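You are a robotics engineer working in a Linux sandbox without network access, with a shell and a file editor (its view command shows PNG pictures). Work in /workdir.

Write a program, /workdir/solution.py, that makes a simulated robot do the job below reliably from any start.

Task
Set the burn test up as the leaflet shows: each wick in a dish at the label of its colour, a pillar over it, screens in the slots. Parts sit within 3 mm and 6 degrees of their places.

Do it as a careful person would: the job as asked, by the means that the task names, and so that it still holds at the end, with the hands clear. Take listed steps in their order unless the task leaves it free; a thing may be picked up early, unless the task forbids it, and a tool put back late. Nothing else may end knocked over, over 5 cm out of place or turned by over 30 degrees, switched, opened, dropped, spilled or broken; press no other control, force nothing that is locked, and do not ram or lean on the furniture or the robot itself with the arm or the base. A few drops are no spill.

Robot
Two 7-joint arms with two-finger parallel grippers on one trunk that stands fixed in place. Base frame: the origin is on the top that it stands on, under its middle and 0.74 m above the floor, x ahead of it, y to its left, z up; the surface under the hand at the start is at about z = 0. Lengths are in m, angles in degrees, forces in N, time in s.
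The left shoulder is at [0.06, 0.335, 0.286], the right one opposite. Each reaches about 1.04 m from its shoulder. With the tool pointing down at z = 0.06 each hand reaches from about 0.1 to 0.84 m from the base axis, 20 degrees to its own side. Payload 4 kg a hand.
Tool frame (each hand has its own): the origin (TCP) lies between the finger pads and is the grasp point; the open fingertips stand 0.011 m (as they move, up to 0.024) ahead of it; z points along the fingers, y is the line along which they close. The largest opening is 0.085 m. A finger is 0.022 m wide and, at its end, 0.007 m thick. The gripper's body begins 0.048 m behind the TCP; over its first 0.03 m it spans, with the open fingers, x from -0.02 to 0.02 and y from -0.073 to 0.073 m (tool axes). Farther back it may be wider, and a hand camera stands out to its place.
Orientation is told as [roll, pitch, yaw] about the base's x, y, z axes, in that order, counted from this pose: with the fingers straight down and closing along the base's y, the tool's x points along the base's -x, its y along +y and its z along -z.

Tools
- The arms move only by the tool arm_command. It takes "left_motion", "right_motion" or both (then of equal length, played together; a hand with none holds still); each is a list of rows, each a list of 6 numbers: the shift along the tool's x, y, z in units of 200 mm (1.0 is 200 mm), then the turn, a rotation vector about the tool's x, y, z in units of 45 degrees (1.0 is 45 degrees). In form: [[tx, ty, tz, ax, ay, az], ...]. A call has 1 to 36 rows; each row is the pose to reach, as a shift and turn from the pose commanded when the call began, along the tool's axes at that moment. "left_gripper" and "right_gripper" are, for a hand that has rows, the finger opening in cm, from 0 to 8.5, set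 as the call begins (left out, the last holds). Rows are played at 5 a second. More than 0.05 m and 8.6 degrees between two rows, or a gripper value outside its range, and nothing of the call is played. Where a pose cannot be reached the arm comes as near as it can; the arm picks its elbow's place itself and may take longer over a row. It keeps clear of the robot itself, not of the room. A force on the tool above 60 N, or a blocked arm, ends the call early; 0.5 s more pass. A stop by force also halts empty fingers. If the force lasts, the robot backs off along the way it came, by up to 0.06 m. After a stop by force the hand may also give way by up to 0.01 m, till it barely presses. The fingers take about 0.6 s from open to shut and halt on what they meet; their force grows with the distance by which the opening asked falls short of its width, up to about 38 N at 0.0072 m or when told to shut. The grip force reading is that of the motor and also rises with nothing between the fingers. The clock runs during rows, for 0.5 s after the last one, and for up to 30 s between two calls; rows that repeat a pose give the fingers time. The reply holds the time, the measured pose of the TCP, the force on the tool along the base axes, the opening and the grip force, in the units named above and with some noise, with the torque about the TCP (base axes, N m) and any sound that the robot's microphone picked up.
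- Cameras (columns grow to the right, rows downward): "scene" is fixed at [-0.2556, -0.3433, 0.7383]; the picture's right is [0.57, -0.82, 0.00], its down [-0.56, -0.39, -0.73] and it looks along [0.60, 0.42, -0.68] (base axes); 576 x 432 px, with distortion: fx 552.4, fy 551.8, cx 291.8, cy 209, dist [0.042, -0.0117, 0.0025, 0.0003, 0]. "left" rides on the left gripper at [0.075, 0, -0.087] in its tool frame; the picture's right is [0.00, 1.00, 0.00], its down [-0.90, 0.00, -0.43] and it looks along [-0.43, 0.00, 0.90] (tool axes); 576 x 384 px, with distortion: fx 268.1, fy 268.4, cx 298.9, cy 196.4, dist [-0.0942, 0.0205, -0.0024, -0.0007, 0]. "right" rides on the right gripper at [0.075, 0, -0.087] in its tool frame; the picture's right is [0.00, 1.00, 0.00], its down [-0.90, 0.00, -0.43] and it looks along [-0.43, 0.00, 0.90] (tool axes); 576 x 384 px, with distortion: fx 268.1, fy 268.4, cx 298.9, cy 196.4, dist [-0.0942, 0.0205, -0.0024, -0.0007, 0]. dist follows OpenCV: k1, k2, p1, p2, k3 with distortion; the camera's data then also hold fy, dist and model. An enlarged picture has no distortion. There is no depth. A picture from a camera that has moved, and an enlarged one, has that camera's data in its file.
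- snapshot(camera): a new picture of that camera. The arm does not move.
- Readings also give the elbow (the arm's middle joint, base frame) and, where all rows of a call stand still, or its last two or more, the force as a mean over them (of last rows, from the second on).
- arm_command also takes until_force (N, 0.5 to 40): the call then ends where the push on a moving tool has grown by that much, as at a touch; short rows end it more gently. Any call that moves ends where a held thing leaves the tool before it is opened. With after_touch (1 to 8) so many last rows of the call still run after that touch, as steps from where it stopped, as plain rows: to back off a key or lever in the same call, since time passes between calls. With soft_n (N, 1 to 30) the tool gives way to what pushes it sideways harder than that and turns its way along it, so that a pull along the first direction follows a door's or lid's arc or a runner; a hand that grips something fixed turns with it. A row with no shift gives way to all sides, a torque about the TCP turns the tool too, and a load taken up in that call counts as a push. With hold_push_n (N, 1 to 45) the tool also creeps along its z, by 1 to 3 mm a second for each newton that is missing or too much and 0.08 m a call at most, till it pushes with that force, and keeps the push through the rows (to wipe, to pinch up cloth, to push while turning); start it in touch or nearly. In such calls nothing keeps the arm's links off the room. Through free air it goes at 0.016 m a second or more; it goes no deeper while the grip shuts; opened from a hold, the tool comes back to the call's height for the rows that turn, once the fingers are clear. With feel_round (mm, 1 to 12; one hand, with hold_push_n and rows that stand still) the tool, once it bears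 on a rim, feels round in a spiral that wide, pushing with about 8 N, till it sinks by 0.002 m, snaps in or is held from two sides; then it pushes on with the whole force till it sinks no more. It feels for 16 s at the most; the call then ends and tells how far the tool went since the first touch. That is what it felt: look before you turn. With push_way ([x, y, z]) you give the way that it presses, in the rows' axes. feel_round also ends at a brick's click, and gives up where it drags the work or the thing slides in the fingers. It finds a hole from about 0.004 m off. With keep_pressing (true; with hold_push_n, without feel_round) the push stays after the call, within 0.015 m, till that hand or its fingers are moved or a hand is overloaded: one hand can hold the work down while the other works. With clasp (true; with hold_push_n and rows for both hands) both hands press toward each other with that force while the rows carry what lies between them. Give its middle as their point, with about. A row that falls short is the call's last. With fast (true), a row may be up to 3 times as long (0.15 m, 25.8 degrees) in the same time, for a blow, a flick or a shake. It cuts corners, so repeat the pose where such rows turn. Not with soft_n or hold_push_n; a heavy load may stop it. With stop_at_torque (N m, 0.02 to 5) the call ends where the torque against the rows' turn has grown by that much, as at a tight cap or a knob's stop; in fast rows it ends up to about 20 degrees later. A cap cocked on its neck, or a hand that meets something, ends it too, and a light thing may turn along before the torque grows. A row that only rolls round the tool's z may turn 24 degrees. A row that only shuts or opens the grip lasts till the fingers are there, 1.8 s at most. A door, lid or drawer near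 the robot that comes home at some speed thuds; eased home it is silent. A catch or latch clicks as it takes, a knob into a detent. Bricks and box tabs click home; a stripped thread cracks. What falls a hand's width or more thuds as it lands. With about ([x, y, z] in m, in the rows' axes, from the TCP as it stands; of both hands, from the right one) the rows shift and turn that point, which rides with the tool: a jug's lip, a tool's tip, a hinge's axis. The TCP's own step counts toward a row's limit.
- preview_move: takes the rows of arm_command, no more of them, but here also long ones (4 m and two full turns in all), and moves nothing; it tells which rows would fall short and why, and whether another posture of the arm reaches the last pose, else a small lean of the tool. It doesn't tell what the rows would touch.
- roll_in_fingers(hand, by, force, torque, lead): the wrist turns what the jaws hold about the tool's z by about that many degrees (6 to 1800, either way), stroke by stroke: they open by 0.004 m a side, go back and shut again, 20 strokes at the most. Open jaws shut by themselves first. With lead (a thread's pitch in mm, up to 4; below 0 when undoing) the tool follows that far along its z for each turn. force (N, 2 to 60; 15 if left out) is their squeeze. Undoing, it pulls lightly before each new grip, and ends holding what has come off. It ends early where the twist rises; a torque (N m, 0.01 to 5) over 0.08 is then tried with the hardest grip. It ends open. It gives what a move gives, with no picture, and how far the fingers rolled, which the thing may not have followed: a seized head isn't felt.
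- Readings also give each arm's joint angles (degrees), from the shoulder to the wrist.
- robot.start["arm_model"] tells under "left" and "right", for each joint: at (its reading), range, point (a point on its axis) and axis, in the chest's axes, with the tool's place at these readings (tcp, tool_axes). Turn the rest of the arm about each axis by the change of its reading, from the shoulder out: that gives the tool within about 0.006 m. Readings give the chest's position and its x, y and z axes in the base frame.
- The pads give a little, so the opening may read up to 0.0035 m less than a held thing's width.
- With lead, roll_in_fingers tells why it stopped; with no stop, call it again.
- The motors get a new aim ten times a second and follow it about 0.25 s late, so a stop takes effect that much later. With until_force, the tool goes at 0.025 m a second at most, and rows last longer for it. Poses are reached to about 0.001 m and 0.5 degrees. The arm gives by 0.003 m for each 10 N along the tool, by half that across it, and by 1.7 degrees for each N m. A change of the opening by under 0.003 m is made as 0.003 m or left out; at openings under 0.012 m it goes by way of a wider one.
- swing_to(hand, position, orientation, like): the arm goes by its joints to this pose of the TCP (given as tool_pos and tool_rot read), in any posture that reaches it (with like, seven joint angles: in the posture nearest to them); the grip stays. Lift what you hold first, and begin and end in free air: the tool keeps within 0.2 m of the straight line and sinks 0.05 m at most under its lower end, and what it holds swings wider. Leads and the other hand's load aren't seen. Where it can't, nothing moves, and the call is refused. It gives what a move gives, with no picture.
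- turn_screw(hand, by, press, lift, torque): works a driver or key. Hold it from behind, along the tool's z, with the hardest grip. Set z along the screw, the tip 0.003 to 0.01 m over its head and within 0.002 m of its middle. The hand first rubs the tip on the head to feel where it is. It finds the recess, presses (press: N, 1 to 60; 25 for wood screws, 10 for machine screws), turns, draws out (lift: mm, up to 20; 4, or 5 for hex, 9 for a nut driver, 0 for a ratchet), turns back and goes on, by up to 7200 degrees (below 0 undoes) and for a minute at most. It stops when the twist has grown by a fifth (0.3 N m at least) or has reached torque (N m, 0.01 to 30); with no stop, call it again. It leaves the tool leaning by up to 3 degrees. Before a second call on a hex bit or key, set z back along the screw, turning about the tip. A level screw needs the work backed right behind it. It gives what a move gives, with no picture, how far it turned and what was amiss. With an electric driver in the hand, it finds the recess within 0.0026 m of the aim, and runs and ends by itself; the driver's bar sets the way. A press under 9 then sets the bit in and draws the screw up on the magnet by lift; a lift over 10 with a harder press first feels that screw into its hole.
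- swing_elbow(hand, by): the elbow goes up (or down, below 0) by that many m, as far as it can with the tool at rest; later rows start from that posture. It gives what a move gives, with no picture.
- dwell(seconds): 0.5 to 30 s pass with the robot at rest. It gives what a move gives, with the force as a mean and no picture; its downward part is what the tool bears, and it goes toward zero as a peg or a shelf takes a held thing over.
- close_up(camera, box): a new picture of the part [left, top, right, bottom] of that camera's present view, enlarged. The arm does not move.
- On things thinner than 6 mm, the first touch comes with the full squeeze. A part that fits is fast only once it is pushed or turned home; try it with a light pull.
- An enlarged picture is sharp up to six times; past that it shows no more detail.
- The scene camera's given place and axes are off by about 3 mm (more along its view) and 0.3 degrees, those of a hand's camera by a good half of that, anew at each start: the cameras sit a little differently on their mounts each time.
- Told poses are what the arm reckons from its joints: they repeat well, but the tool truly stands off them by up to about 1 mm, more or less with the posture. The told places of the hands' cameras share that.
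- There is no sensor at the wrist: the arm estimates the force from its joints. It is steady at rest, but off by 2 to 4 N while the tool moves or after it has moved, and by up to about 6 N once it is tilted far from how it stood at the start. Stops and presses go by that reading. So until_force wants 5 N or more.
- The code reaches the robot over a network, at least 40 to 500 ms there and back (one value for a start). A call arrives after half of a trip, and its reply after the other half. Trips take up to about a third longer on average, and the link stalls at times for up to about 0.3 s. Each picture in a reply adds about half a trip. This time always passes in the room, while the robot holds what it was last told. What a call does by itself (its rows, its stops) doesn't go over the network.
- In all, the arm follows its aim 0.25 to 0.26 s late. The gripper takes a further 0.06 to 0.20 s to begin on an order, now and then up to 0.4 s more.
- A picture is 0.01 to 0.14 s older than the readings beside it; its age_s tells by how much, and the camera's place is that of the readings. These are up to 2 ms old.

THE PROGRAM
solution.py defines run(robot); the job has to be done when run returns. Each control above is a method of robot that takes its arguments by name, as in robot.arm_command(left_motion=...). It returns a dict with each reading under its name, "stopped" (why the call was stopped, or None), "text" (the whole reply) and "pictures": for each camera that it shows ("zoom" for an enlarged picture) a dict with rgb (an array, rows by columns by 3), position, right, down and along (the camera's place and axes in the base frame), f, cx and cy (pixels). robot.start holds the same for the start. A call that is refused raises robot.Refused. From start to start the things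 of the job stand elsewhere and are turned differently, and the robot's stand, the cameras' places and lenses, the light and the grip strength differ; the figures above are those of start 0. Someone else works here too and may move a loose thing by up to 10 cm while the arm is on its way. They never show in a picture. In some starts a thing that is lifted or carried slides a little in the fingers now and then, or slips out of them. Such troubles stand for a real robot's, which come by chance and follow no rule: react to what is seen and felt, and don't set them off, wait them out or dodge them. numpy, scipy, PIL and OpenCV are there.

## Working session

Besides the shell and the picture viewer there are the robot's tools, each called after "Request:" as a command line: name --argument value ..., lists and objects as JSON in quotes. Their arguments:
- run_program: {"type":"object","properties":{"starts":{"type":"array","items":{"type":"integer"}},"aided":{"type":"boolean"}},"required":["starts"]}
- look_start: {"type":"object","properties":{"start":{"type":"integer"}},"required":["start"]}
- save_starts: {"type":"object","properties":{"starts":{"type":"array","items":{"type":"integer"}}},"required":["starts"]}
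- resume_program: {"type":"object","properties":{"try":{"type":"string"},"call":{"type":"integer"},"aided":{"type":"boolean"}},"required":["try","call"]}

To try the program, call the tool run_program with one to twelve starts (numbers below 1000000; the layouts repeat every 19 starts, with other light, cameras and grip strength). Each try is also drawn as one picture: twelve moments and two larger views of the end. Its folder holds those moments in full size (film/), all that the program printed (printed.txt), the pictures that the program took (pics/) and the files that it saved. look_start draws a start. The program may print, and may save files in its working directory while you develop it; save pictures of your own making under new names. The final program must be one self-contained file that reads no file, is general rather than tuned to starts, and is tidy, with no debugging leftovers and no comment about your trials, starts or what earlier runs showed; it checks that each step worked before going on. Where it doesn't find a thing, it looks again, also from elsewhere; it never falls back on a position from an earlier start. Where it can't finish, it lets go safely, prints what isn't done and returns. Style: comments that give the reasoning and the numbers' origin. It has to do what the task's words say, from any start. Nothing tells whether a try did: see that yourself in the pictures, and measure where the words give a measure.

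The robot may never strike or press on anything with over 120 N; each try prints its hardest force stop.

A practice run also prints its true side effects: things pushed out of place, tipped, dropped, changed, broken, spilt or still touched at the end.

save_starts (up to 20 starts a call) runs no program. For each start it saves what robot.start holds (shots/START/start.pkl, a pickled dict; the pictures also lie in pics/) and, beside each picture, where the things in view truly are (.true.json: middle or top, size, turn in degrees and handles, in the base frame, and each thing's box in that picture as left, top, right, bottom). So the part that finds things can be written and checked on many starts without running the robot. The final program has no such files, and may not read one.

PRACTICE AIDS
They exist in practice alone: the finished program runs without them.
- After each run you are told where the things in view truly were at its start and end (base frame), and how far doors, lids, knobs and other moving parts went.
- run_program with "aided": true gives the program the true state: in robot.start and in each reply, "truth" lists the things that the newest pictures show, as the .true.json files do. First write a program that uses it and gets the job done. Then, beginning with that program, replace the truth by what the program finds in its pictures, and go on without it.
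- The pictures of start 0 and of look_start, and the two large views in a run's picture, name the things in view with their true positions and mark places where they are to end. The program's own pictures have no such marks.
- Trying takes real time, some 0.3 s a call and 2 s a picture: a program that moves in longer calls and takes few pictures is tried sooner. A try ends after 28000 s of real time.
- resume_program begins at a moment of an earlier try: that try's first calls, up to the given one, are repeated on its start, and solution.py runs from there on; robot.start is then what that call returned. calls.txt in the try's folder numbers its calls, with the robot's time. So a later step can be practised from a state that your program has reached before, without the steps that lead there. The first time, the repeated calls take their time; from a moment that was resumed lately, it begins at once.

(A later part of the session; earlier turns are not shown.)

```bash
cd /workdir; cat src/a_head.py src/e_arm.py
```

```text
"""Sets up the wick burn test: dishes, wicks, pillars and screens go onto the slab in that order.

The hand cameras survey the table, and every part is located by fitting its outline to the
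pictures. For each part a grasp is chosen that the arm can reach, clear of everything else, both
where the part lies and at its place; so lying and leaning parts are stood up on the way. The held
part and the slab are measured in one picture just before the part is set down by touch.

Lengths are in m and angles in degrees. A pose is a 4 x 4 matrix in the base frame. The frame of
a part has its origin in the middle of its foot and its z up its axis.
"""
import itertools
from dataclasses import dataclass

import cv2
import numpy as np
from scipy import ndimage
from scipy.spatial.distance import cdist
from scipy.spatial.transform import Rotation

MM = 1e-3
UP = np.array([0.0, 0.0, 1.0])
HANDS = ("left", "right")

# ---------------------------------------------------------------------------------------------
# The things of the job. Sizes were measured in enlarged pictures, depths by touch.
# ---------------------------------------------------------------------------------------------
# The slab's frame lies on the table under its middle: x along the row of recesses, labels at -y.
SLAB_HALF = np.array([140, 55]) * MM
SLAB_TOP = 24 * MM
RECESS_X, RECESS_Y, RECESS_R = np.array([-100, 0, 100]) * MM, 8 * MM, 27.6 * MM
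LABEL_Y, LABEL_HALF = -39 * MM, np.array([30, 11]) * MM
SLOT_X, SLOT_Y, SLOT_HALF = np.array([-50, 50]) * MM, 4 * MM, np.array([2.1, 40.6]) * MM
BOARD_TOP = 9 * MM

# Half the width (the radius of the round ones) and the height of each kind of part.
HALF = {"dish": 27 * MM, "wick": 10 * MM, "pillar": 19 * MM, "screen": 40 * MM}
HEIGHT = {"dish": 20 * MM, "wick": 68 * MM, "pillar": 52 * MM, "screen": 95 * MM}
# How high its foot stands when it is in its place: the recess is 9 mm deep, the seat for the
# wick's tab lies 4 mm and the dish's floor 7 mm over the dish's foot, and the slot is 15 mm deep.
SEATED = {"dish": 15 * MM, "wick": 19 * MM, "pillar": 22 * MM, "screen": 9 * MM}
DISH_BORE, STEM_R, SCREEN_HALF_THICK = 24 * MM, 1.35 * MM, 1.5 * MM
LYING_WICK_SLOPE = (HALF["wick"] - STEM_R) / HEIGHT["wick"]

# Colours as weights on the logarithms of R, G and B. They sum to zero, so exposure and shade cancel.
HUES = {"red": np.array([1.0, -1.0, 0.0]), "green": np.array([-0.7, 1.0, -0.3]),
        "blue": np.array([-0.8, -0.2, 1.0])}
YELLOW = np.array([-0.5, 1.5, -1.0])
WHITE = np.full(3, 1 / 3)
# A soft lens washes the colour out of a thin stem sooner than its darkness, so both count.
STEM_HUES = {colour: hue - 0.35 * WHITE for colour, hue in HUES.items()}


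@dataclass(eq=False)
class Part:
    kind: str
    pose: np.ndarray
    colour: str = ""

    @property
    def name(self):
        return f"{self.colour} {self.kind}".strip()

    @property
    def middle(self):
        return place(self.pose, UP * HEIGHT[self.kind] / 2)


# ---------------------------------------------------------------------------------------------
# Geometry
# ---------------------------------------------------------------------------------------------
def unit(v):
    return v / np.maximum(np.linalg.norm(v, axis=-1, keepdims=True), 1e-12)


def pose_of(position=(0, 0, 0), turn=np.eye(3)):
    pose = np.eye(4)
    pose[:3, :3], pose[:3, 3] = turn, position
    return pose


def about(axis, degrees):
    """The rotation matrix for a turn about the x, y or z axis."""
    return Rotation.from_euler(axis, degrees, degrees=True).as_matrix()


def place(pose, points):
    return points @ pose[:3, :3].T + pose[:3, 3]


def inverse(pose):
    return pose_of(-pose[:3, :3].T @ pose[:3, 3], pose[:3, :3].T)


def shifted(pose, shift):
    return pose_of(pose[:3, 3] + shift, pose[:3, :3])


def twisted(pose, twist, pivot):
    """The pose turned by the rotation vector twist[3:] about pivot, then shifted by twist[:3]."""
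    turn = Rotation.from_rotvec(twist[3:]).as_matrix()
    return pose_of(pivot + twist[:3] - turn @ pivot, turn) @ pose


def least_turn(a, b):
    """The smallest rotation that takes direction a to direction b."""
    return Rotation.align_vectors([b], [a])[0].as_matrix()


def angle_between(a, b):
    return np.degrees(np.arccos(np.clip(np.sum(unit(a) * unit(b), axis=-1), -1, 1)))


def tilt_of(pose):
    return angle_between(pose[:3, 2], UP)


def turn_between(a, b):
    """The angle between the orientations of two poses."""
    return np.degrees(Rotation.from_matrix(a[:3, :3].T @ b[:3, :3]).magnitude())


def gap_between(a, b):
    return np.linalg.norm(a - b, axis=-1)


def corners_2d(half):
    return np.array([(-1, -1), (1, -1), (1, 1), (-1, 1)]) * half


def corners(low, high):
    return np.stack(np.meshgrid(*zip(low, high), indexing="ij"), -1).reshape(-1, 3)


# ---------------------------------------------------------------------------------------------
# The hand, as boxes in the tool frame (measured in pictures of the other hand)
# ---------------------------------------------------------------------------------------------
PAD_HALF = 11 * MM
TOOL_DOWN = np.diag([-1.0, 1.0, -1.0])  # the tool's axes at roll, pitch and yaw 0


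def tip_of(gap):
    """How far the fingertips stand ahead of the TCP: they swing on a 57 mm link, which gives the
    stated 11 mm when open and 24 mm when shut."""
    return 24.2 * MM - 57 * MM * (1 - np.sqrt(1 - ((gap / 2 - 6 * MM) / (57 * MM)) ** 2))


def finger_boxes(shut, wide):
    """The room that pads, finger backs, knuckles and links take between two openings."""
    inner, outer, tip, back = shut / 2 / MM, wide / 2 / MM, tip_of(shut) / MM, tip_of(wide) / MM
    boxes = np.array([[[-11, inner, back - 38], [11, outer + 7, tip]],
                      [[-8, inner + 7, back - 44], [8, outer + 13, tip - 6]],
                      [[-14, inner, back - 58], [14, outer + 32, tip - 42]],
                      [[-20, 0, -85], [20, 67, tip - 58]]]) * MM
    mirrored = boxes.copy()
    mirrored[:, :, 1] = -boxes[:, ::-1, 1]
    return np.concatenate([boxes, mirrored])


# Palm, body, cable box, camera and the vision module behind it.
BODY_BOXES = np.array([[[-20, -42, -100], [20, 42, -48]], [[-38, -38, -150], [38, 38, -95]],
                       [[-56, -14, -125], [-29, 14, -82]], [[30, -15, -135], [100, 15, -82]],
                       [[35, -47, -175], [82, 47, -135]]]) * MM


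# ---------------------------------------------------------------------------------------------
# An arm: a model of its joints, and the calls that move it
# ---------------------------------------------------------------------------------------------
# Joint angles within which rows are followed without the elbow swinging out: well inside the
# stated ranges, and 12 degrees or more from the straight wrist.
JOINT_LOW, JOINT_HIGH = np.array([-165, -115, -120, 22, -140, 10, -142]), np.array([165, 115, 120, 143, 140, 110, 142])
SWIVELS = (0, 15, -15, 30, -30, 45, -45, 60, -60)
WIDE_BOX = [110, 0, 488, 252]  # all of a hand camera's view that lies ahead of the fingers


class Trouble(Exception):
    """A step did not work. The job looks at the table again and goes on from what it finds."""


def split(start, goals, step, turn):
    """Poses from start through the goals, at most that step and turn apart."""
    poses = []
    for a, b in itertools.pairwise([start, *goals]):
        twist = np.append(b[:3, 3] - a[:3, 3], Rotation.from_matrix(b[:3, :3] @ a[:3, :3].T).as_rotvec())
        count = int(max(np.linalg.norm(twist[:3]) / step, turn_between(a, b) / turn)) + 1
        poses += [twisted(a, twist * (i + 1) / count, a[:3, 3]) for i in range(count)]
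    return poses


class Arm:
    def __init__(self, robot, hand):
        self.robot, self.hand = robot, hand
        start, model = robot.start, robot.start["arm_model"][hand]
        chest = pose_of(start["chest position"], np.transpose(start["chest axes"]))
        self.model_at, self.model_points = np.array(model["at"]), place(chest, np.array(model["point"]))
        self.model_axes = unit(np.array(model["axis"]) @ chest[:3, :3].T)
        self.model_tool = chest @ pose_of(model["tcp"], Rotation.from_matrix(np.transpose(model["tool_axes"])).as_matrix())
        self.read(start)
        self.aim = self.tool
        self.lens = start["pictures"][hand]
        self.eye, self.mount = inverse(self.tool) @ camera_of(self.lens), np.eye(4)

    def read(self, reply):
        turn = Rotation.from_euler("xyz", reply[f"{self.hand}_tool_rot"], degrees=True).as_matrix()
        self.tool = pose_of(reply[f"{self.hand}_tool_pos"], turn @ TOOL_DOWN)
        self.joints, self.gap = np.array(reply[f"{self.hand}_joint angles"]), reply[f"{self.hand}_finger_gap"]

    # The model
    def forward(self, joints):
        """The tool's pose, and a point and the direction of each joint's axis."""
        moved, points, axes = np.eye(4), [], []
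        for point, axis, angle in zip(self.model_points, self.model_axes, np.radians(joints - self.model_at)):
            points.append(place(moved, point))
            axes.append(moved[:3, :3] @ axis)
            turn = cv2.Rodrigues(axis * angle)[0]
            moved = moved @ pose_of(point - turn @ point, turn)
        return moved @ self.model_tool, np.array(points), np.array(axes)

    def toward(self, joints, pose):
        """The joints after a short way to a pose. Like the robot, it moves them least."""
        for _ in range(2):
            tool, points, axes = self.forward(joints)
            slopes = np.hstack([np.cross(axes, tool[:3, 3] - points), axes])
            miss = np.append(pose[:3, 3] - tool[:3, 3], cv2.Rodrigues(pose[:3, :3] @ tool[:3, :3].T)[0])
            joints = joints + np.degrees(slopes @ np.linalg.solve(slopes.T @ slopes + 1e-6 * np.eye(6), miss))
        return joints

    def posture(self, pose):
        """The joints for a pose, or None. The elbow stands over the line from shoulder to wrist,
        or is swung about it by as little as brings all joints into their ranges."""
        shoulder, elbow, wrist = self.model_points[[1, 3, 5]]
        upper, fore = gap_between(shoulder, elbow), gap_between(elbow, wrist)
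        reach = pose[:3, 3] - gap_between(wrist, self.model_tool[:3, 3]) * pose[:3, 2] - shoulder
        bend = np.arccos(np.clip((reach @ reach - upper ** 2 - fore ** 2) / (2 * upper * fore), -1, 1))
        pitch = np.arctan2(np.hypot(*reach[:2]), reach[2]) - np.arctan2(fore * np.sin(bend), upper + fore * np.cos(bend))
        swung = Rotation.from_rotvec(np.outer(SWIVELS, unit(reach)), degrees=True)
        upper_arm = swung * Rotation.from_euler("ZY", [np.arctan2(reach[1], reach[0]), pitch])
        hand = (upper_arm * Rotation.from_euler("y", bend)).inv() * Rotation.from_matrix(pose[:3, :3] * [-1, -1, 1])
        # Of the two ways to turn the shoulder, take the one with the upper arm less rolled.
        first = upper_arm.as_euler("ZYZ", degrees=True)
        first = np.where(np.abs(first[:, 2:]) > 90, first * [1, -1, 1] + [180, 0, 180], first)
        angles = np.column_stack([first, np.full(len(first), np.degrees(bend)), hand.as_euler("ZYZ", degrees=True)])
        # The two arms are mirror images, so their rolling joints count opposite ways.
        side = -self.model_axes[0, 2]
        for joints in (angles * [-side, 1, side, 1, side, 1, side] + 180) % 360 - 180:
            if self.allows(joints, 5):
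                return self.toward(joints, pose)
        return None

    @staticmethod
    def allows(joints, margin=0):
        return np.all((joints > JOINT_LOW + margin) & (joints < JOINT_HIGH - margin))

    def links(self, joints):
        """Spheres over the upper arm, the forearm and the wrist."""
        return chain(self.forward(joints)[1][[1, 3, 5, 6]], LINK_R, 0.04)

    def column(self):
        return chain([self.model_points[0] * [1, 1, 0], self.model_points[1]], LINK_R + 5 * MM, 0.03)

    def spheres(self):
        """The arm as it stands, for the other one to keep off; 80 mm holds the hand and its camera."""
        hand = chain(place(self.tool, np.array([(0, 0, -0.03), (0.03, 0, -0.14)])), 0.08, 0.04)
        return np.vstack([self.links(self.joints), hand])

    # The robot
    def follow(self, goals, step=0.035, turn=7.0, **options):
        """Moves the tool through poses in straight lines. Returns why it was stopped, or None."""
        poses, stopped = split(self.aim, goals, step, turn), None
        while poses and not stopped:
            batch, poses = poses[:36], poses[36:]
            rows = [np.append(way[:3, 3] / 0.2, Rotation.from_matrix(way[:3, :3]).as_rotvec(degrees=True) / 45).tolist()
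                    for way in inverse(self.aim) @ batch]
            reply = self.robot.arm_command(**{f"{self.hand}_motion": rows}, **options)
            self.read(reply)
            # Rows count from the pose last commanded, unless the arm did not get there.
            stopped, self.aim = reply["stopped"], batch[-1]
            if not stopped and (gap_between(self.tool[:3, 3], self.aim[:3, 3]) > 8 * MM or turn_between(self.tool, self.aim) > 4):
                stopped = "it fell short"
            if stopped:
                self.aim = self.tool
        return stopped

    def move(self, goals, **options):
        stopped = self.follow(goals, **options)
        if stopped:
            raise Trouble(f"the {self.hand} arm was stopped: {stopped}")

    def grip(self, opening):
        """Sets the fingers. They need up to 0.4 s to begin and 0.6 s to move; rows last 0.2 s."""
        self.follow([self.aim] * 4, **{f"{self.hand}_gripper": 100 * opening})

    def swing(self, pose, like):
        turn = Rotation.from_matrix(pose[:3, :3] @ TOOL_DOWN).as_euler("xyz", degrees=True)
        reply = self.robot.swing_to(hand=self.hand, position=pose[:3, 3].tolist(), orientation=turn.tolist(), like=like.tolist())
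        self.read(reply)
        self.aim = self.tool if reply["stopped"] else pose
        if reply["stopped"]:
            raise Trouble(f"the {self.hand} arm was stopped: {reply['stopped']}")

    def look(self, points=None):
        """An enlarged picture that holds these points, or the wide one."""
        box = WIDE_BOX
        if points is not None:
            local = place(inverse(self.tool @ self.eye), points)
            pixels = self.lens["f"] * local[:, :2] / np.maximum(local[:, 2:], 0.02) + [self.lens["cx"], self.lens["cy"]]
            size = np.array(self.lens["rgb"].shape[1::-1])
            # Enlarging by over six adds nothing.
            half = size / 2 * np.clip(np.max((np.ptp(pixels, axis=0) + 16) / size), 1 / 6, 0.8)
            middle = np.clip((pixels.min(axis=0) + pixels.max(axis=0)) / 2, half, size - half)
            box = np.rint([*(middle - half), *(middle + half)]).astype(int).tolist()
        picture = self.robot.close_up(camera=self.hand, box=box)["pictures"]["zoom"]
        return View(picture, self.hand, camera_of(picture) @ inverse(self.eye), self.gap, self.mount)
```

```bash
cd /workdir; cat src/f_plan.py
```

```text
# ---------------------------------------------------------------------------------------------
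# Planning how a part gets to its place
# ---------------------------------------------------------------------------------------------
@dataclass
class Grip:
    """Openings: to go round the part, to hold it, and the part's width. lowest is the height of the
    pads' lowest corner over the part's foot, for a standing and for a lying part."""
    wide: float
    shut: float
    width: float
    lowest: tuple


# 7 mm to each side leaves room for errors; 4 mm under the width squeezes with about 20 N. The pads
# stay 1.5 mm over the slab with a dish and 6 mm over the dish with a pillar. A wick or a screen is
# held by its top 25 to 30 mm; a lying wick nearer to its tab, where the stem is clear of the ground.
GRIPS = {"dish": Grip(68 * MM, 50 * MM, 54 * MM, (10.5 * MM, 10.5 * MM)),
         "wick": Grip(18 * MM, 0, 2.7 * MM, (44 * MM, 23 * MM)),
         "pillar": Grip(52 * MM, 34 * MM, 38 * MM, (26 * MM, 19 * MM)),
         "screen": Grip(18 * MM, 0, 3 * MM, (65 * MM, 65 * MM))}
HOVER = 50 * MM  # this far back along the tool, the camera has the part in the middle of its picture
SWING_HEIGHTS = (0.16, 0.22, 0.28, 0.34)  # the lowest clears all parts, the highest the leaflet too
FLOOR = 1 * MM  # kept under the fingertips
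# Kept round each box of the hand (pads, finger backs, knuckles, links, twice; the body) and the arm.
BOX_MARGINS, LINK_MARGIN = np.array([0.5, 0.5, 2, 3] * 2 + [6] * len(BODY_BOXES)) * MM, 12 * MM
BOX_GRID = np.array(list(itertools.product((0, 0.5, 1), repeat=3)))
TIPS = [0, 1, 4, 5]


def lies(pose):
    return tilt_of(pose) > 55


def backed(tool, distance=HOVER):
    return shifted(tool, -distance * tool[:3, 2])


def raised(tool, height):
    return shifted(tool, UP * max(height - tool[2, 3], 0))


def spun(pose, kind):
    """The poses that look the same, as the part is round or, a screen, alike on both sides.
    Those of a round part begin with one that has its y level."""
    first = np.degrees(np.arctan2(pose[2, 1], pose[2, 0]))
    spins = (0, 180) if kind == "screen" else first + np.arange(0, 360, 15)
    return [pose @ pose_of(turn=about("z", spin)) for spin in spins]


def hand_boxes(shut, wide):
    return np.concatenate([finger_boxes(shut, wide), BODY_BOXES])


def box_points(boxes):
    return boxes[:, :1] + BOX_GRID * np.diff(boxes, axis=1)


def box_distances(boxes, points):
    outside = np.maximum(np.maximum(boxes[:, :1] - points, points - boxes[:, 1:]), 0)
    return np.linalg.norm(outside, axis=2)


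def grasp_of(room, kind, pose, lean):
    """The tool's pose in the part's frame, or None. The fingers close along the part's y; the tool
    leans by lean about that line, and the part's axis runs through the end of the pads."""
    grip = GRIPS[kind]
    tip, turn = tip_of(grip.width), TOOL_DOWN @ about("y", -lean)
    # Leaning by over 60 degrees, or with one finger above the other, the hand would be in the table.
    rise = pose[2, :3] * [1, 0, 1]
    if angle_between(pose[:3, :3] @ turn[:, 2], -UP) > 60 or np.linalg.norm(rise) < 0.9:
        return None
    lowest = grip.lowest[int(lies(pose))]
    square_end = lowest + PAD_HALF * (abs(turn[2, 0]) + abs(turn[2, 2]))
    grasp = pose_of(square_end * UP - (tip - PAD_HALF) * turn[:, 2], turn)
    # Where the ground is in the way, the tool rises in the plane of the pads.
    pads = box_points(finger_boxes(grip.shut, grip.wide)[TIPS])
    grasp = shifted(grasp, rise / (rise @ rise) * max(FLOOR - room.clearance(place(pose @ grasp, pads)).min(), 0))
    # A grip on under 6 mm of the part's length would be a hinge.
    axis = place(inverse(grasp), np.arange(0, HEIGHT[kind], 0.5 * MM)[:, None] * UP)
    held = box_distances(np.array([[[-PAD_HALF, -1, tip - 38 * MM], [PAD_HALF, 1, tip]]]), axis) == 0
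    return grasp if held.sum() * 0.5 * MM >= 6 * MM else None


def lean_cost(lean):
    return (lean / 60) ** 2 + abs(lean) / 120


@dataclass
class Plan:
    """source and target are the part's poses, spun so that the same grasp fits both."""
    arm: Arm
    part: Part
    goal: Part
    lean: float
    source: np.ndarray
    target: np.ndarray
    grasp: np.ndarray
    cost: float
    carry: list = None


class Space:
    """The room with all that stands in it, as one arm has to mind it."""

    def __init__(self, room, arm, other, parts):
        self.room, self.arm = room, arm
        self.things = np.vstack([POST, other.column(), other.spheres(), *map(spheres_of, parts)])
        self.near_hand = np.vstack([self.things, arm.column()])

    def spare(self, tool, joints, boxes):
        """The least clearance of hand and arm beyond their margins."""
        to_room = self.room.clearance(place(tool, box_points(boxes))).min(axis=1) - BOX_MARGINS
        # Fingertips are meant to come close to the ground.
        to_room[TIPS] = np.where(to_room[TIPS] > 0, 1, to_room[TIPS])
        local = place(inverse(tool), self.near_hand[:, :3])
        near = gap_between(local, -0.08 * UP) < 0.16 + self.near_hand[:, 3]
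        to_things = (box_distances(boxes, local[near]) - self.near_hand[near, 3]).min(axis=1, initial=1) - BOX_MARGINS
        links = self.arm.links(joints)[:, :3]
        to_links = min(self.room.clearance(links).min(), (cdist(links, self.things[:, :3]) - self.things[:, 3]).min())
        return min(to_room.min(), to_things.min(), to_links - LINK_R - LINK_MARGIN)

    def load_spare(self, kind, pose):
        points = place(pose, HULLS[kind])
        return min(self.room.clearance(points).min(), (cdist(points, self.near_hand[:, :3]) - self.near_hand[:, 3]).min())

    def cost(self, tool, boxes):
        """How awkward a pose is: a tight fit weighs most, then joints near their ends, then lean."""
        joints = self.arm.posture(tool)
        spare = -1 if joints is None else self.spare(tool, joints, boxes)
        if spare < 0:
            return np.inf
        strain = np.sum(((2 * joints - JOINT_LOW - JOINT_HIGH) / (JOINT_HIGH - JOINT_LOW)) ** 6)
        return (4 * max(1 - spare / (12 * MM), 0) ** 2 + strain + (abs(joints[2]) + 0.2 * abs(joints[6])) / 180
                + lean_cost(angle_between(tool[:3, 2], -UP)))

    def trace(self, joints, goals, boxes):
        """The joints after rows through these poses, or None if that way is not free."""
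        for pose in split(self.arm.forward(joints)[0], goals, 0.025, 10):
            joints = self.arm.toward(joints, pose)
            if not self.arm.allows(joints) or self.spare(pose, joints, boxes) < 0:
                return None
        return joints

    def carry(self, plan, height):
        """Poses that lift the part to that height and take it, level, over its target, or None.
        They follow an even turn of all joints, which keeps them inside their ranges."""
        def levelled(tool):
            return shifted(tool, UP * (height - place(tool @ inverse(plan.grasp), HULLS[plan.part.kind])[:, 2].min()))

        ends = [self.arm.posture(levelled(pose @ plan.grasp)) for pose in (plan.source, plan.target)]
        if any(joints is None for joints in ends):
            return None
        count = int(np.abs(ends[1] - ends[0]).max() / 4) + 2
        poses = [levelled(self.arm.forward(joints)[0]) for joints in np.linspace(*ends, count)]
        # 12 mm allows for a part that hangs a little lower or askew in the fingers.
        free = all(self.load_spare(plan.part.kind, tool @ inverse(plan.grasp)) > 12 * MM for tool in poses)
        return poses if free else None

    def rehearse(self, plan):
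        """Whether the whole move is free; it takes the lowest way, as what slips then falls least."""
        grip, pick, put = GRIPS[plan.part.kind], plan.source @ plan.grasp, plan.target @ plan.grasp
        entry = raised(backed(pick), SWING_HEIGHTS[0])
        boxes, first = hand_boxes(grip.shut, grip.wide), self.arm.posture(entry)
        holding = None if first is None else self.trace(first, [backed(pick), pick], boxes)
        for height in np.array([45, 60, 80, 105, 130, 160, 200]) * MM if holding is not None else []:
            plan.carry = self.carry(plan, height)
            if plan.carry and self.trace(holding, [*plan.carry, put, backed(put), raised(backed(put), SWING_HEIGHTS[0])], boxes) is not None:
                return True
        return False


def best_plan(spaces, parts, goals):
    """The least awkward way to take one of the parts to a goal of its colour, or None.
    spaces(part) gives each arm's Space without that part."""
    def least_cost(option):
        part, lean = option
        return lean_cost(abs(lean) - tilt_of(part.pose)) + min(lean_cost(abs(lean) - tilt_of(goal.pose)) for goal in goals)

    def cheapest(options):
        return sorted(options, key=lambda option: option[0])[:3]

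    best, best_cost = None, np.inf
    for part, lean in sorted(itertools.product(parts, range(-170, 181, 10)), key=least_cost):
        # Joints and clearances always add 0.3 or more to what the lean costs.
        if least_cost((part, lean)) + 0.3 >= best_cost:
            break
        # Leaning the other way, the shut fingers would hide a thin part's foot from the camera.
        if lean < 0 and part.kind in ("wick", "screen") and not lies(goals[0].pose):
            continue
        boxes = hand_boxes(GRIPS[part.kind].shut, GRIPS[part.kind].wide)
        for space in spaces(part):
            grasps = [(source, grasp_of(space.room, part.kind, source, lean)) for source in spun(part.pose, part.kind)]
            picks = cheapest((space.cost(source @ grasp, boxes), source, grasp) for source, grasp in grasps if grasp is not None)
            if not picks or picks[0][0] + 0.3 >= best_cost:
                continue
            puts = cheapest((space.cost(target @ picks[0][2], boxes), goal, target)
                            for goal in goals if goal.colour == part.colour for target in spun(goal.pose, goal.kind))
            for (pick_cost, source, grasp), (put_cost, goal, target) in itertools.product(picks, puts):
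                plan = Plan(space.arm, part, goal, lean, source, target, grasp, pick_cost + put_cost)
                if plan.cost < best_cost and space.rehearse(plan):
                    best, best_cost = plan, plan.cost
    return best


def stations(space, part):
    """Poses in which the part could be put by, upright or lying, where there is most free ground."""
    heights = space.room.heights
    cells = cell_point(*np.indices(PLAN_SHAPE), heights)
    taken = (heights > BOARD_TOP) | (space.room.clearance(cells + 5 * MM * UP) < 0)
    taken[cell_of(space.near_hand[space.near_hand[:, 2] < 0.15])] = True
    flat = ~grown(heights != ndimage.maximum_filter(heights, 3), 50 * MM)
    # Both arms reach well to between 0.25 and 0.5 m from the robot's middle.
    handy = flat & (cells[..., 0] > 0.15) & (np.abs(np.linalg.norm(cells[..., :2], axis=-1) - 0.38) < 0.13)
    free = ndimage.distance_transform_edt(~taken) * CELL * handy
    for _ in range(3):
        spot = cells[np.unravel_index(np.argmax(free), PLAN_SHAPE)]
        free[gap_between(cells, spot) < 0.15] = 0
        slope = LYING_WICK_SLOPE if part.kind == "wick" else 0
        axes = [UP, *unit(about("z", np.arange(0, 360, 45))[:, :, 0] - slope * UP)]
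        poses = [pose_of(spot, least_turn(UP, axis)) for axis in axes]
        yield [Part(part.kind, shifted(pose, UP * (spot[2] - place(pose, HULLS[part.kind])[:, 2].min())), part.colour)
               for pose in poses]


def roundabout_plan(spaces, part, goals):
    """A first move to a station from which the part can go to a goal, or None."""
    for choices in stations(spaces(part)[0], part):
        onward = [best_plan(lambda _: spaces(part), [station], goals) for station in choices]
        for second in sorted(filter(None, onward), key=lambda plan: plan.cost):
            first = best_plan(spaces, [part], [second.part])
            if first:
                return first
    return None
```

```bash
cd /workdir; cat src/g_job.py
```

```text
# ---------------------------------------------------------------------------------------------
# The job
# ---------------------------------------------------------------------------------------------
# Where the hands take their survey pictures, above all things, and where they wait.
SURVEY_HEIGHT = 0.32
SWEEPS = {"left": [(0.44, 0.48), (0.44, 0.30), (0.33, 0.26), (0.22, 0.30), (0.22, 0.48), (0.33, 0.52)],
          "right": [(0.44, -0.16), (0.44, 0.02), (0.33, 0.08), (0.22, 0.04), (0.22, -0.14), (0.33, -0.18)]}
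PARKS = {"left": (0.33, 0.52, 0.36), "right": (0.36, -0.30, 0.36)}
OPEN = 85 * MM
TOUCH = 7  # N; the force reading is off by up to 4 N while the arm moves
# The height of what a part's foot has to pass on its way in: the slab, the dish's rim, the wick's tip.
ENTRY = {"dish": SLAB_TOP, "wick": SEATED["dish"] + HEIGHT["dish"], "pillar": SEATED["wick"] + HEIGHT["wick"],
         "screen": SLAB_TOP}
# How far short of its seat a part may be let go. A dish has only 0.6 mm of play, but one that
# rests on the recess's rim tips in when it is free; so does a wick's tab in its conical seat.
SHORT = {"dish": 10 * MM, "wick": 3.5 * MM, "pillar": 3.5 * MM, "screen": 3 * MM}
# The task allows 3 mm and 6 degrees; the rest is left for the error of the check itself.
MOST_OFF, MOST_TILT = 2.2 * MM, 4.5
MOST_TROUBLES, MOST_MOVES = 4, 18


def upright_tool(position, heading=0):
    """The fingers straight down, and the camera on the side of that heading."""
    return pose_of(position, about("z", heading + 180) @ TOOL_DOWN)


def box_round(part, margin):
    half = HALF[part.kind] + margin
    return place(part.pose, corners((-half, -half, -margin), (half, half, HEIGHT[part.kind] + margin)))


def sits(part, goal):
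    """Whether a part is at its place; a screen may face either way."""
    turned = angle_between(part.pose[:3, 0], goal.pose[:3, 0]) if part.kind == "screen" else 0
    return (part.colour == goal.colour and gap_between(part.middle, goal.middle) < MOST_OFF
            and max(tilt_of(part.pose), min(turned, 180 - turned)) < MOST_TILT)


class Job:
    def __init__(self, robot):
        self.robot, self.arms = robot, [Arm(robot, hand) for hand in HANDS]
        self.room, self.slabs, self.outline = None, {}, None
        # Seats are parts in the slab's frame, in the order of the leaflet.
        self.seats, self.filled, self.loose = [], set(), []
        self.surveys = self.moves = 0

    # What is known
    def on_slab(self, seat, slab=None):
        return Part(seat.kind, (self.slabs["left"] if slab is None else slab) @ seat.pose, seat.colour)

    def open_seats(self, kind=None):
        return [seat for seat in self.seats if seat not in self.filled and kind in (None, seat.kind)]

    def space(self, arm, without=None):
        parts = [part for part in self.loose if part is not without] + [self.on_slab(seat) for seat in self.filled]
        return Space(self.room, arm, self.other(arm), parts)

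    def other(self, arm):
        return self.arms[arm is self.arms[0]]

    # Moving an empty hand
    @staticmethod
    def parked(arm):
        return gap_between(arm.tool[:3, 3], PARKS[arm.hand]) < 0.01

    def park(self, arm):
        if not self.parked(arm):
            self.travel(arm, upright_tool(PARKS[arm.hand]))

    def travel(self, arm, goal):
        """Rises, swings over the goal and comes down to it, as low as the way is free."""
        space, boxes = self.space(arm), hand_boxes(arm.gap, arm.gap)
        for height in SWING_HEIGHTS:
            start, end = raised(arm.aim, height), raised(goal, height)
            like = arm.posture(end)
            if like is None:
                continue
            risen = arm.joints
            for pose in split(arm.tool, [start], 0.03, 10):
                risen = arm.toward(risen, pose)
            # A swing turns all joints evenly, but only roughly so: it gets 15 mm more room.
            if all(space.spare(arm.forward(joints)[0], joints, boxes) > 15 * MM for joints in np.linspace(risen, like, 20)[1:]):
                if start[2, 3] > arm.aim[2, 3]:
                    arm.move([start])
                arm.swing(end, like)
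                if end[2, 3] > goal[2, 3]:
                    arm.move([goal])
                return
        raise Trouble(f"the {arm.hand} arm finds no free way")

    # Looking
    def sweep(self, arm):
        """Wide pictures of the arm's half of the table; each new survey looks from other sides."""
        heading, views = (0, 40, -40)[self.surveys % 3], []
        poses = [upright_tool((x, y, SURVEY_HEIGHT), heading) for x, y in SWEEPS[arm.hand]]
        arm.follow([raised(arm.aim, SURVEY_HEIGHT)], **{f"{arm.hand}_gripper": 100 * OPEN})
        arm.swing(poses[0], arm.posture(poses[0]))
        for pose in poses:
            arm.follow([pose])
            views.append(arm.look())
        arm.follow([upright_tool(PARKS[arm.hand])])
        return views

    def circle(self, arm, height):
        """Wide pictures of the slab from three sides."""
        self.park(self.other(arm))
        arm.grip(OPEN)
        views = []
        for heading in (80, 0, -80):
            pose = upright_tool(self.slabs[arm.hand][:3, 3] + height * UP, heading)
            if self.space(arm).cost(pose, hand_boxes(OPEN, OPEN)) < np.inf:
                self.travel(arm, pose)
                views.append(arm.look())
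        return views

    def survey(self):
        """Finds the slab and all parts that are not known to be in their places."""
        views = [view for arm in sorted(self.arms, key=self.parked) for view in self.sweep(arm)]
        self.surveys += 1
        found = find_slab(views)
        if not found:
            raise Trouble("the slab is not in sight")
        slab, labels = found
        if not self.seats:
            self.room, self.outline = Room(views, slab), slab_outline(labels)
            self.seats = [Part(kind, pose_of((x, RECESS_Y, SEATED[kind])), colour if kind == "wick" else "")
                          for kind in ("dish", "wick", "pillar") for x, colour in zip(RECESS_X, labels)]
            self.seats += [Part("screen", pose_of((x, SLOT_Y, SEATED["screen"]), about("z", 90))) for x in SLOT_X]
        if not self.slabs or gap_between(*(place(pose, corners_2d(SLAB_HALF) @ np.eye(2, 3)) for pose in (slab, self.slabs["left"]))).max() > 4 * MM:
            self.slabs = dict.fromkeys(HANDS, slab)
            for arm in self.arms:
                own = [view for view in views if view.hand == arm.hand] + self.circle(arm, 0.16)
                self.slabs[arm.hand] = calibrate(own, self.outline, slab)
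        self.loose, placed = [], [self.on_slab(seat) for seat in self.filled]
        for kind in HALF:
            wanted = [seat.colour for seat in self.open_seats(kind)]
            for part in find_parts(kind, views) if wanted else []:
                known = any(other.kind == kind and gap_between(other.middle, part.middle) < 15 * MM for other in placed)
                if part.colour in wanted and not known and self.room.holds(part):
                    wanted.remove(part.colour)
                    self.loose.append(part)
        self.room.furnish(slab, self.loose)
        self.loose = [self.room.rested(part) for part in self.loose]
        for part in list(self.loose):
            if part.kind == "pillar" and lies(part.pose):
                self.tell_ends(part)

    def tell_ends(self, pillar):
        """Looks at one end of a lying pillar from 36 degrees, to see whether the funnel is there."""
        heading = np.degrees(np.arctan2(pillar.pose[1, 2], pillar.pose[0, 2]))
        poses = [upright_tool(pillar.middle + about("z", way) @ [0.1, 0, 0.15], way)
                 for way in heading + np.array([0, 30, -30, 180, 150, 210])]
        cost, arm, pose = min(((self.space(arm).cost(pose, hand_boxes(OPEN, OPEN)), arm, pose)
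                               for arm in self.arms for pose in poses), key=lambda option: option[0])
        if cost < np.inf:
            self.park(self.other(arm))
            self.travel(arm, pose)
            view = arm.look(box_round(pillar, 8 * MM))
            both = [pillar, posed("pillar", pillar.middle, -pillar.pose[:3, 2])]
            pillar.pose = max((refit(part, [view], (2, 2, 0.5, 0.5, 0.5, 3)) for part in both), key=lambda fit_: fit_[1])[0].pose

    def slab_in(self, views, hidden_by=()):
        """The slab as one hand sees it just now. Only its part in the pictures is exact."""
        known = self.slabs[views[0].hand]
        slab, edges = fit(self.outline, known, views, (1.5, 1.5, 0.3, 0, 0, 0.3), known[:3, 3], hidden_by=hidden_by)
        if score_of(edges) < 0.3:
            raise Trouble("the slab is not where it was")
        return slab

    def sighted(self, part, view):
        """The part as a close picture shows it. What rests flat has a known height and tilt."""
        flat = tilt_of(part.pose) < 1 or lies(part.pose)
        seen, score = refit(part, [view], (3, 3, 0.7, 0.7, 0.7, 2) if flat else (3, 3, 2, 2, 2, 2))
        if score < SEEN_CLOSE:
            raise Trouble(f"the {part.name} is not where it was")
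        return seen

    # Handling
    def take(self, plan):
        """Looks at the part from close by, and grips it."""
        arm, grip = plan.arm, GRIPS[plan.part.kind]
        self.park(self.other(arm))
        self.travel(arm, backed(plan.source @ plan.grasp))
        arm.grip(OPEN)
        seen = self.sighted(plan.part, arm.look(box_round(plan.part, 8 * MM)))
        plan.source = seen.pose @ inverse(plan.part.pose) @ plan.source
        grasp = grasp_of(self.room, seen.kind, plan.source, plan.lean)
        plan.grasp = plan.grasp if grasp is None else grasp
        pick = plan.source @ plan.grasp
        arm.move([backed(pick)], **{f"{arm.hand}_gripper": 100 * grip.wide})
        if lies(seen.pose) and seen.kind == "wick":
            # The stem lies under 6 mm high, and the arm's height is only good to 1 mm: feel the ground.
            arm.move([shifted(pick, 2 * MM * UP)], step=0.005, until_force=TOUCH + 3)
            arm.follow([shifted(pick, -4 * MM * UP)], step=0.6 * MM, until_force=TOUCH)
            arm.move([shifted(arm.aim, FLOOR * UP)])
        else:
            arm.move([pick], step=0.005, until_force=TOUCH + 3)
        plan.grasp = inverse(plan.source) @ arm.tool
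        arm.grip(grip.shut)
        if not self.holds(plan):
            raise Trouble(f"the fingers missed the {seen.name}")

    @staticmethod
    def holds(plan):
        """Empty fingers reach the opening asked; the pads give by up to 3.5 mm."""
        grip = GRIPS[plan.part.kind]
        return grip.shut + 1.2 * MM < plan.arm.gap < grip.width + 2.5 * MM

    def measure(self, plan, target, slide):
        """Updates the grasp from a picture of the held part over its seat, and returns the target
        as that picture shows it. slide is how far the part may have moved in the pads' plane."""
        arm = plan.arm
        held = Part(plan.part.kind, arm.tool @ inverse(plan.grasp), plan.part.colour)
        view = arm.look(np.vstack([box_round(held, 5 * MM), target[:3, 3] + corners((-0.05, -0.05, 0.01), (0.05, 0.05, 0.01))]))
        held.pose = view.tool @ inverse(plan.grasp)
        held, score = refit(held, [view], (slide, 0.4, slide, 0.5, 2 * slide, 0.5), view.tool[:3, :3])
        if not self.holds(plan) or score < SEEN_CLOSE:
            raise Trouble(f"the {held.name} is not in the fingers as it was")
        plan.grasp = inverse(held.pose) @ view.tool
        slab = self.slab_in([view], [place(held.pose, HULLS[held.kind])])
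        return slab @ inverse(self.slabs["left"]) @ plan.target

    def lower(self, plan, target):
        """Lets the part down by touch, to 2 mm past the target. Returns how high its foot stays over that."""
        arm = plan.arm
        way = (arm.tool @ inverse(plan.grasp))[2, 3] - target[2, 3] + 2 * MM
        arm.follow([shifted(arm.aim, -way * UP)], step=max(way / 35, 1.5 * MM), until_force=TOUCH)
        return (arm.tool @ inverse(plan.grasp))[2, 3] - target[2, 3]

    def seat(self, plan):
        """Brings the held part from over its seat into it."""
        arm, kind, target = plan.arm, plan.part.kind, plan.target
        over = UP * (ENTRY[kind] + 5 * MM - SEATED[kind])
        for _ in range(5):
            for slide in (3, 1):
                target = self.measure(plan, target, slide)
                arm.move([shifted(target, over) @ plan.grasp])
            if self.lower(plan, target) < SHORT[kind]:
                return
            arm.move([shifted(target, over + 5 * MM * UP) @ plan.grasp])
        raise Trouble(f"the {plan.part.name} does not go in")

    def put_back(self, plan):
        """Takes a held part back along its way and sets it down where it came from."""
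        arm = plan.arm
        nearest = np.argmin([gap_between(pose[:2, 3], arm.tool[:2, 3]) for pose in plan.carry])
        arm.follow([*plan.carry[nearest::-1], shifted(plan.source, 20 * MM * UP) @ plan.grasp], until_force=TOUCH + 8)
        self.lower(plan, plan.source)

    def release(self, plan):
        """Opens at rest, draws back along the fingers, and opens wide to clear the camera's view."""
        arm, grip = plan.arm, GRIPS[plan.part.kind]
        arm.grip(grip.wide)
        arm.follow([backed(arm.aim)], step=0.015)
        arm.grip(OPEN)

    def transfer(self, plan, seat):
        """Takes a part to its seat or, without one, to a station, and looks how it ended up."""
        arm = plan.arm
        try:
            self.take(plan)
            arm.move(plan.carry, step=0.025, turn=6)
            if seat:
                self.seat(plan)
            else:
                arm.move([shifted(plan.target, 12 * MM * UP) @ plan.grasp])
                self.lower(plan, plan.target)
        except (Trouble, self.robot.Refused):
            if self.holds(plan):
                self.put_back(plan)
            if arm.gap < OPEN - 5 * MM:
                self.release(plan)
            raise
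        self.release(plan)
        self.loose.remove(plan.part)
        put = Part(plan.goal.kind, plan.target, plan.goal.colour)
        view = arm.look(box_round(put, 40 * MM if seat else 15 * MM))
        if seat:
            self.confirm(seat, [view], self.slab_in([view], [place(put.pose, HULLS[put.kind])]))
        else:
            self.loose.append(self.room.rested(self.sighted(put, view)))

    def confirm(self, seat, views, slab):
        """Records a seat as filled if its part is seen to sit in it; one that sits askew is loose."""
        goal = self.on_slab(seat, slab)
        seen, score = refit(goal, views, (2, 2, 2, 5, 5, 1))
        self.filled.discard(seat)
        if score < SEEN_CLOSE:
            raise Trouble(f"a {seat.name} is not at its place")
        if sits(seen, goal):
            self.filled.add(seat)
        else:
            self.loose.append(seen)

    def step(self):
        """Moves one part of the kind that is due."""
        kind = self.open_seats()[0].kind
        seats = {self.on_slab(seat): seat for seat in self.open_seats(kind)}
        parts = [part for part in self.loose if part.kind == kind]
        if not parts:
            raise Trouble(f"a {self.open_seats()[0].name} is not in sight")

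        def spaces(part):
            return [self.space(arm, part) for arm in self.arms]

        # A lying part needs more room at its place, so it goes before its neighbours.
        for group in ([part for part in parts if lies(part.pose) == lying] for lying in (True, False)):
            detours = (roundabout_plan(spaces, part, list(seats)) for part in group)
            plan = best_plan(spaces, group, list(seats)) or next(filter(None, detours), None)
            if plan:
                return self.transfer(plan, seats.get(plan.goal))
        raise Trouble(f"there is no free way to move a {kind}")

    def check(self):
        """Looks at the finished slab from three sides. Dishes and wicks are caught under the pillars."""
        middle = self.slabs["left"][:3, 3]
        views = self.circle(min(self.arms, key=lambda arm: abs(gap_between(arm.model_points[0], middle) - 0.4)), 0.2)
        slab = self.slab_in(views)
        for seat in self.seats:
            if seat.kind in ("pillar", "screen"):
                self.confirm(seat, views, slab)

    def work(self):
        self.survey()
        while self.open_seats() and self.moves < MOST_MOVES:
            self.moves += 1
            self.step()
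            if not self.open_seats():
                self.check()


def run(robot):
    job = Job(robot)
    for _ in range(MOST_TROUBLES):
        try:
            job.work()
            break
        except (Trouble, robot.Refused) as trouble:
            print(f"Trouble: {trouble}")
    for arm in job.arms:
        arm.follow([raised(arm.aim, SURVEY_HEIGHT)])
    if job.seats and not job.open_seats():
        print("The burn test is set up.")
    else:
        print("Not done:", ", ".join(seat.name for seat in job.open_seats()) or "all of it")
```

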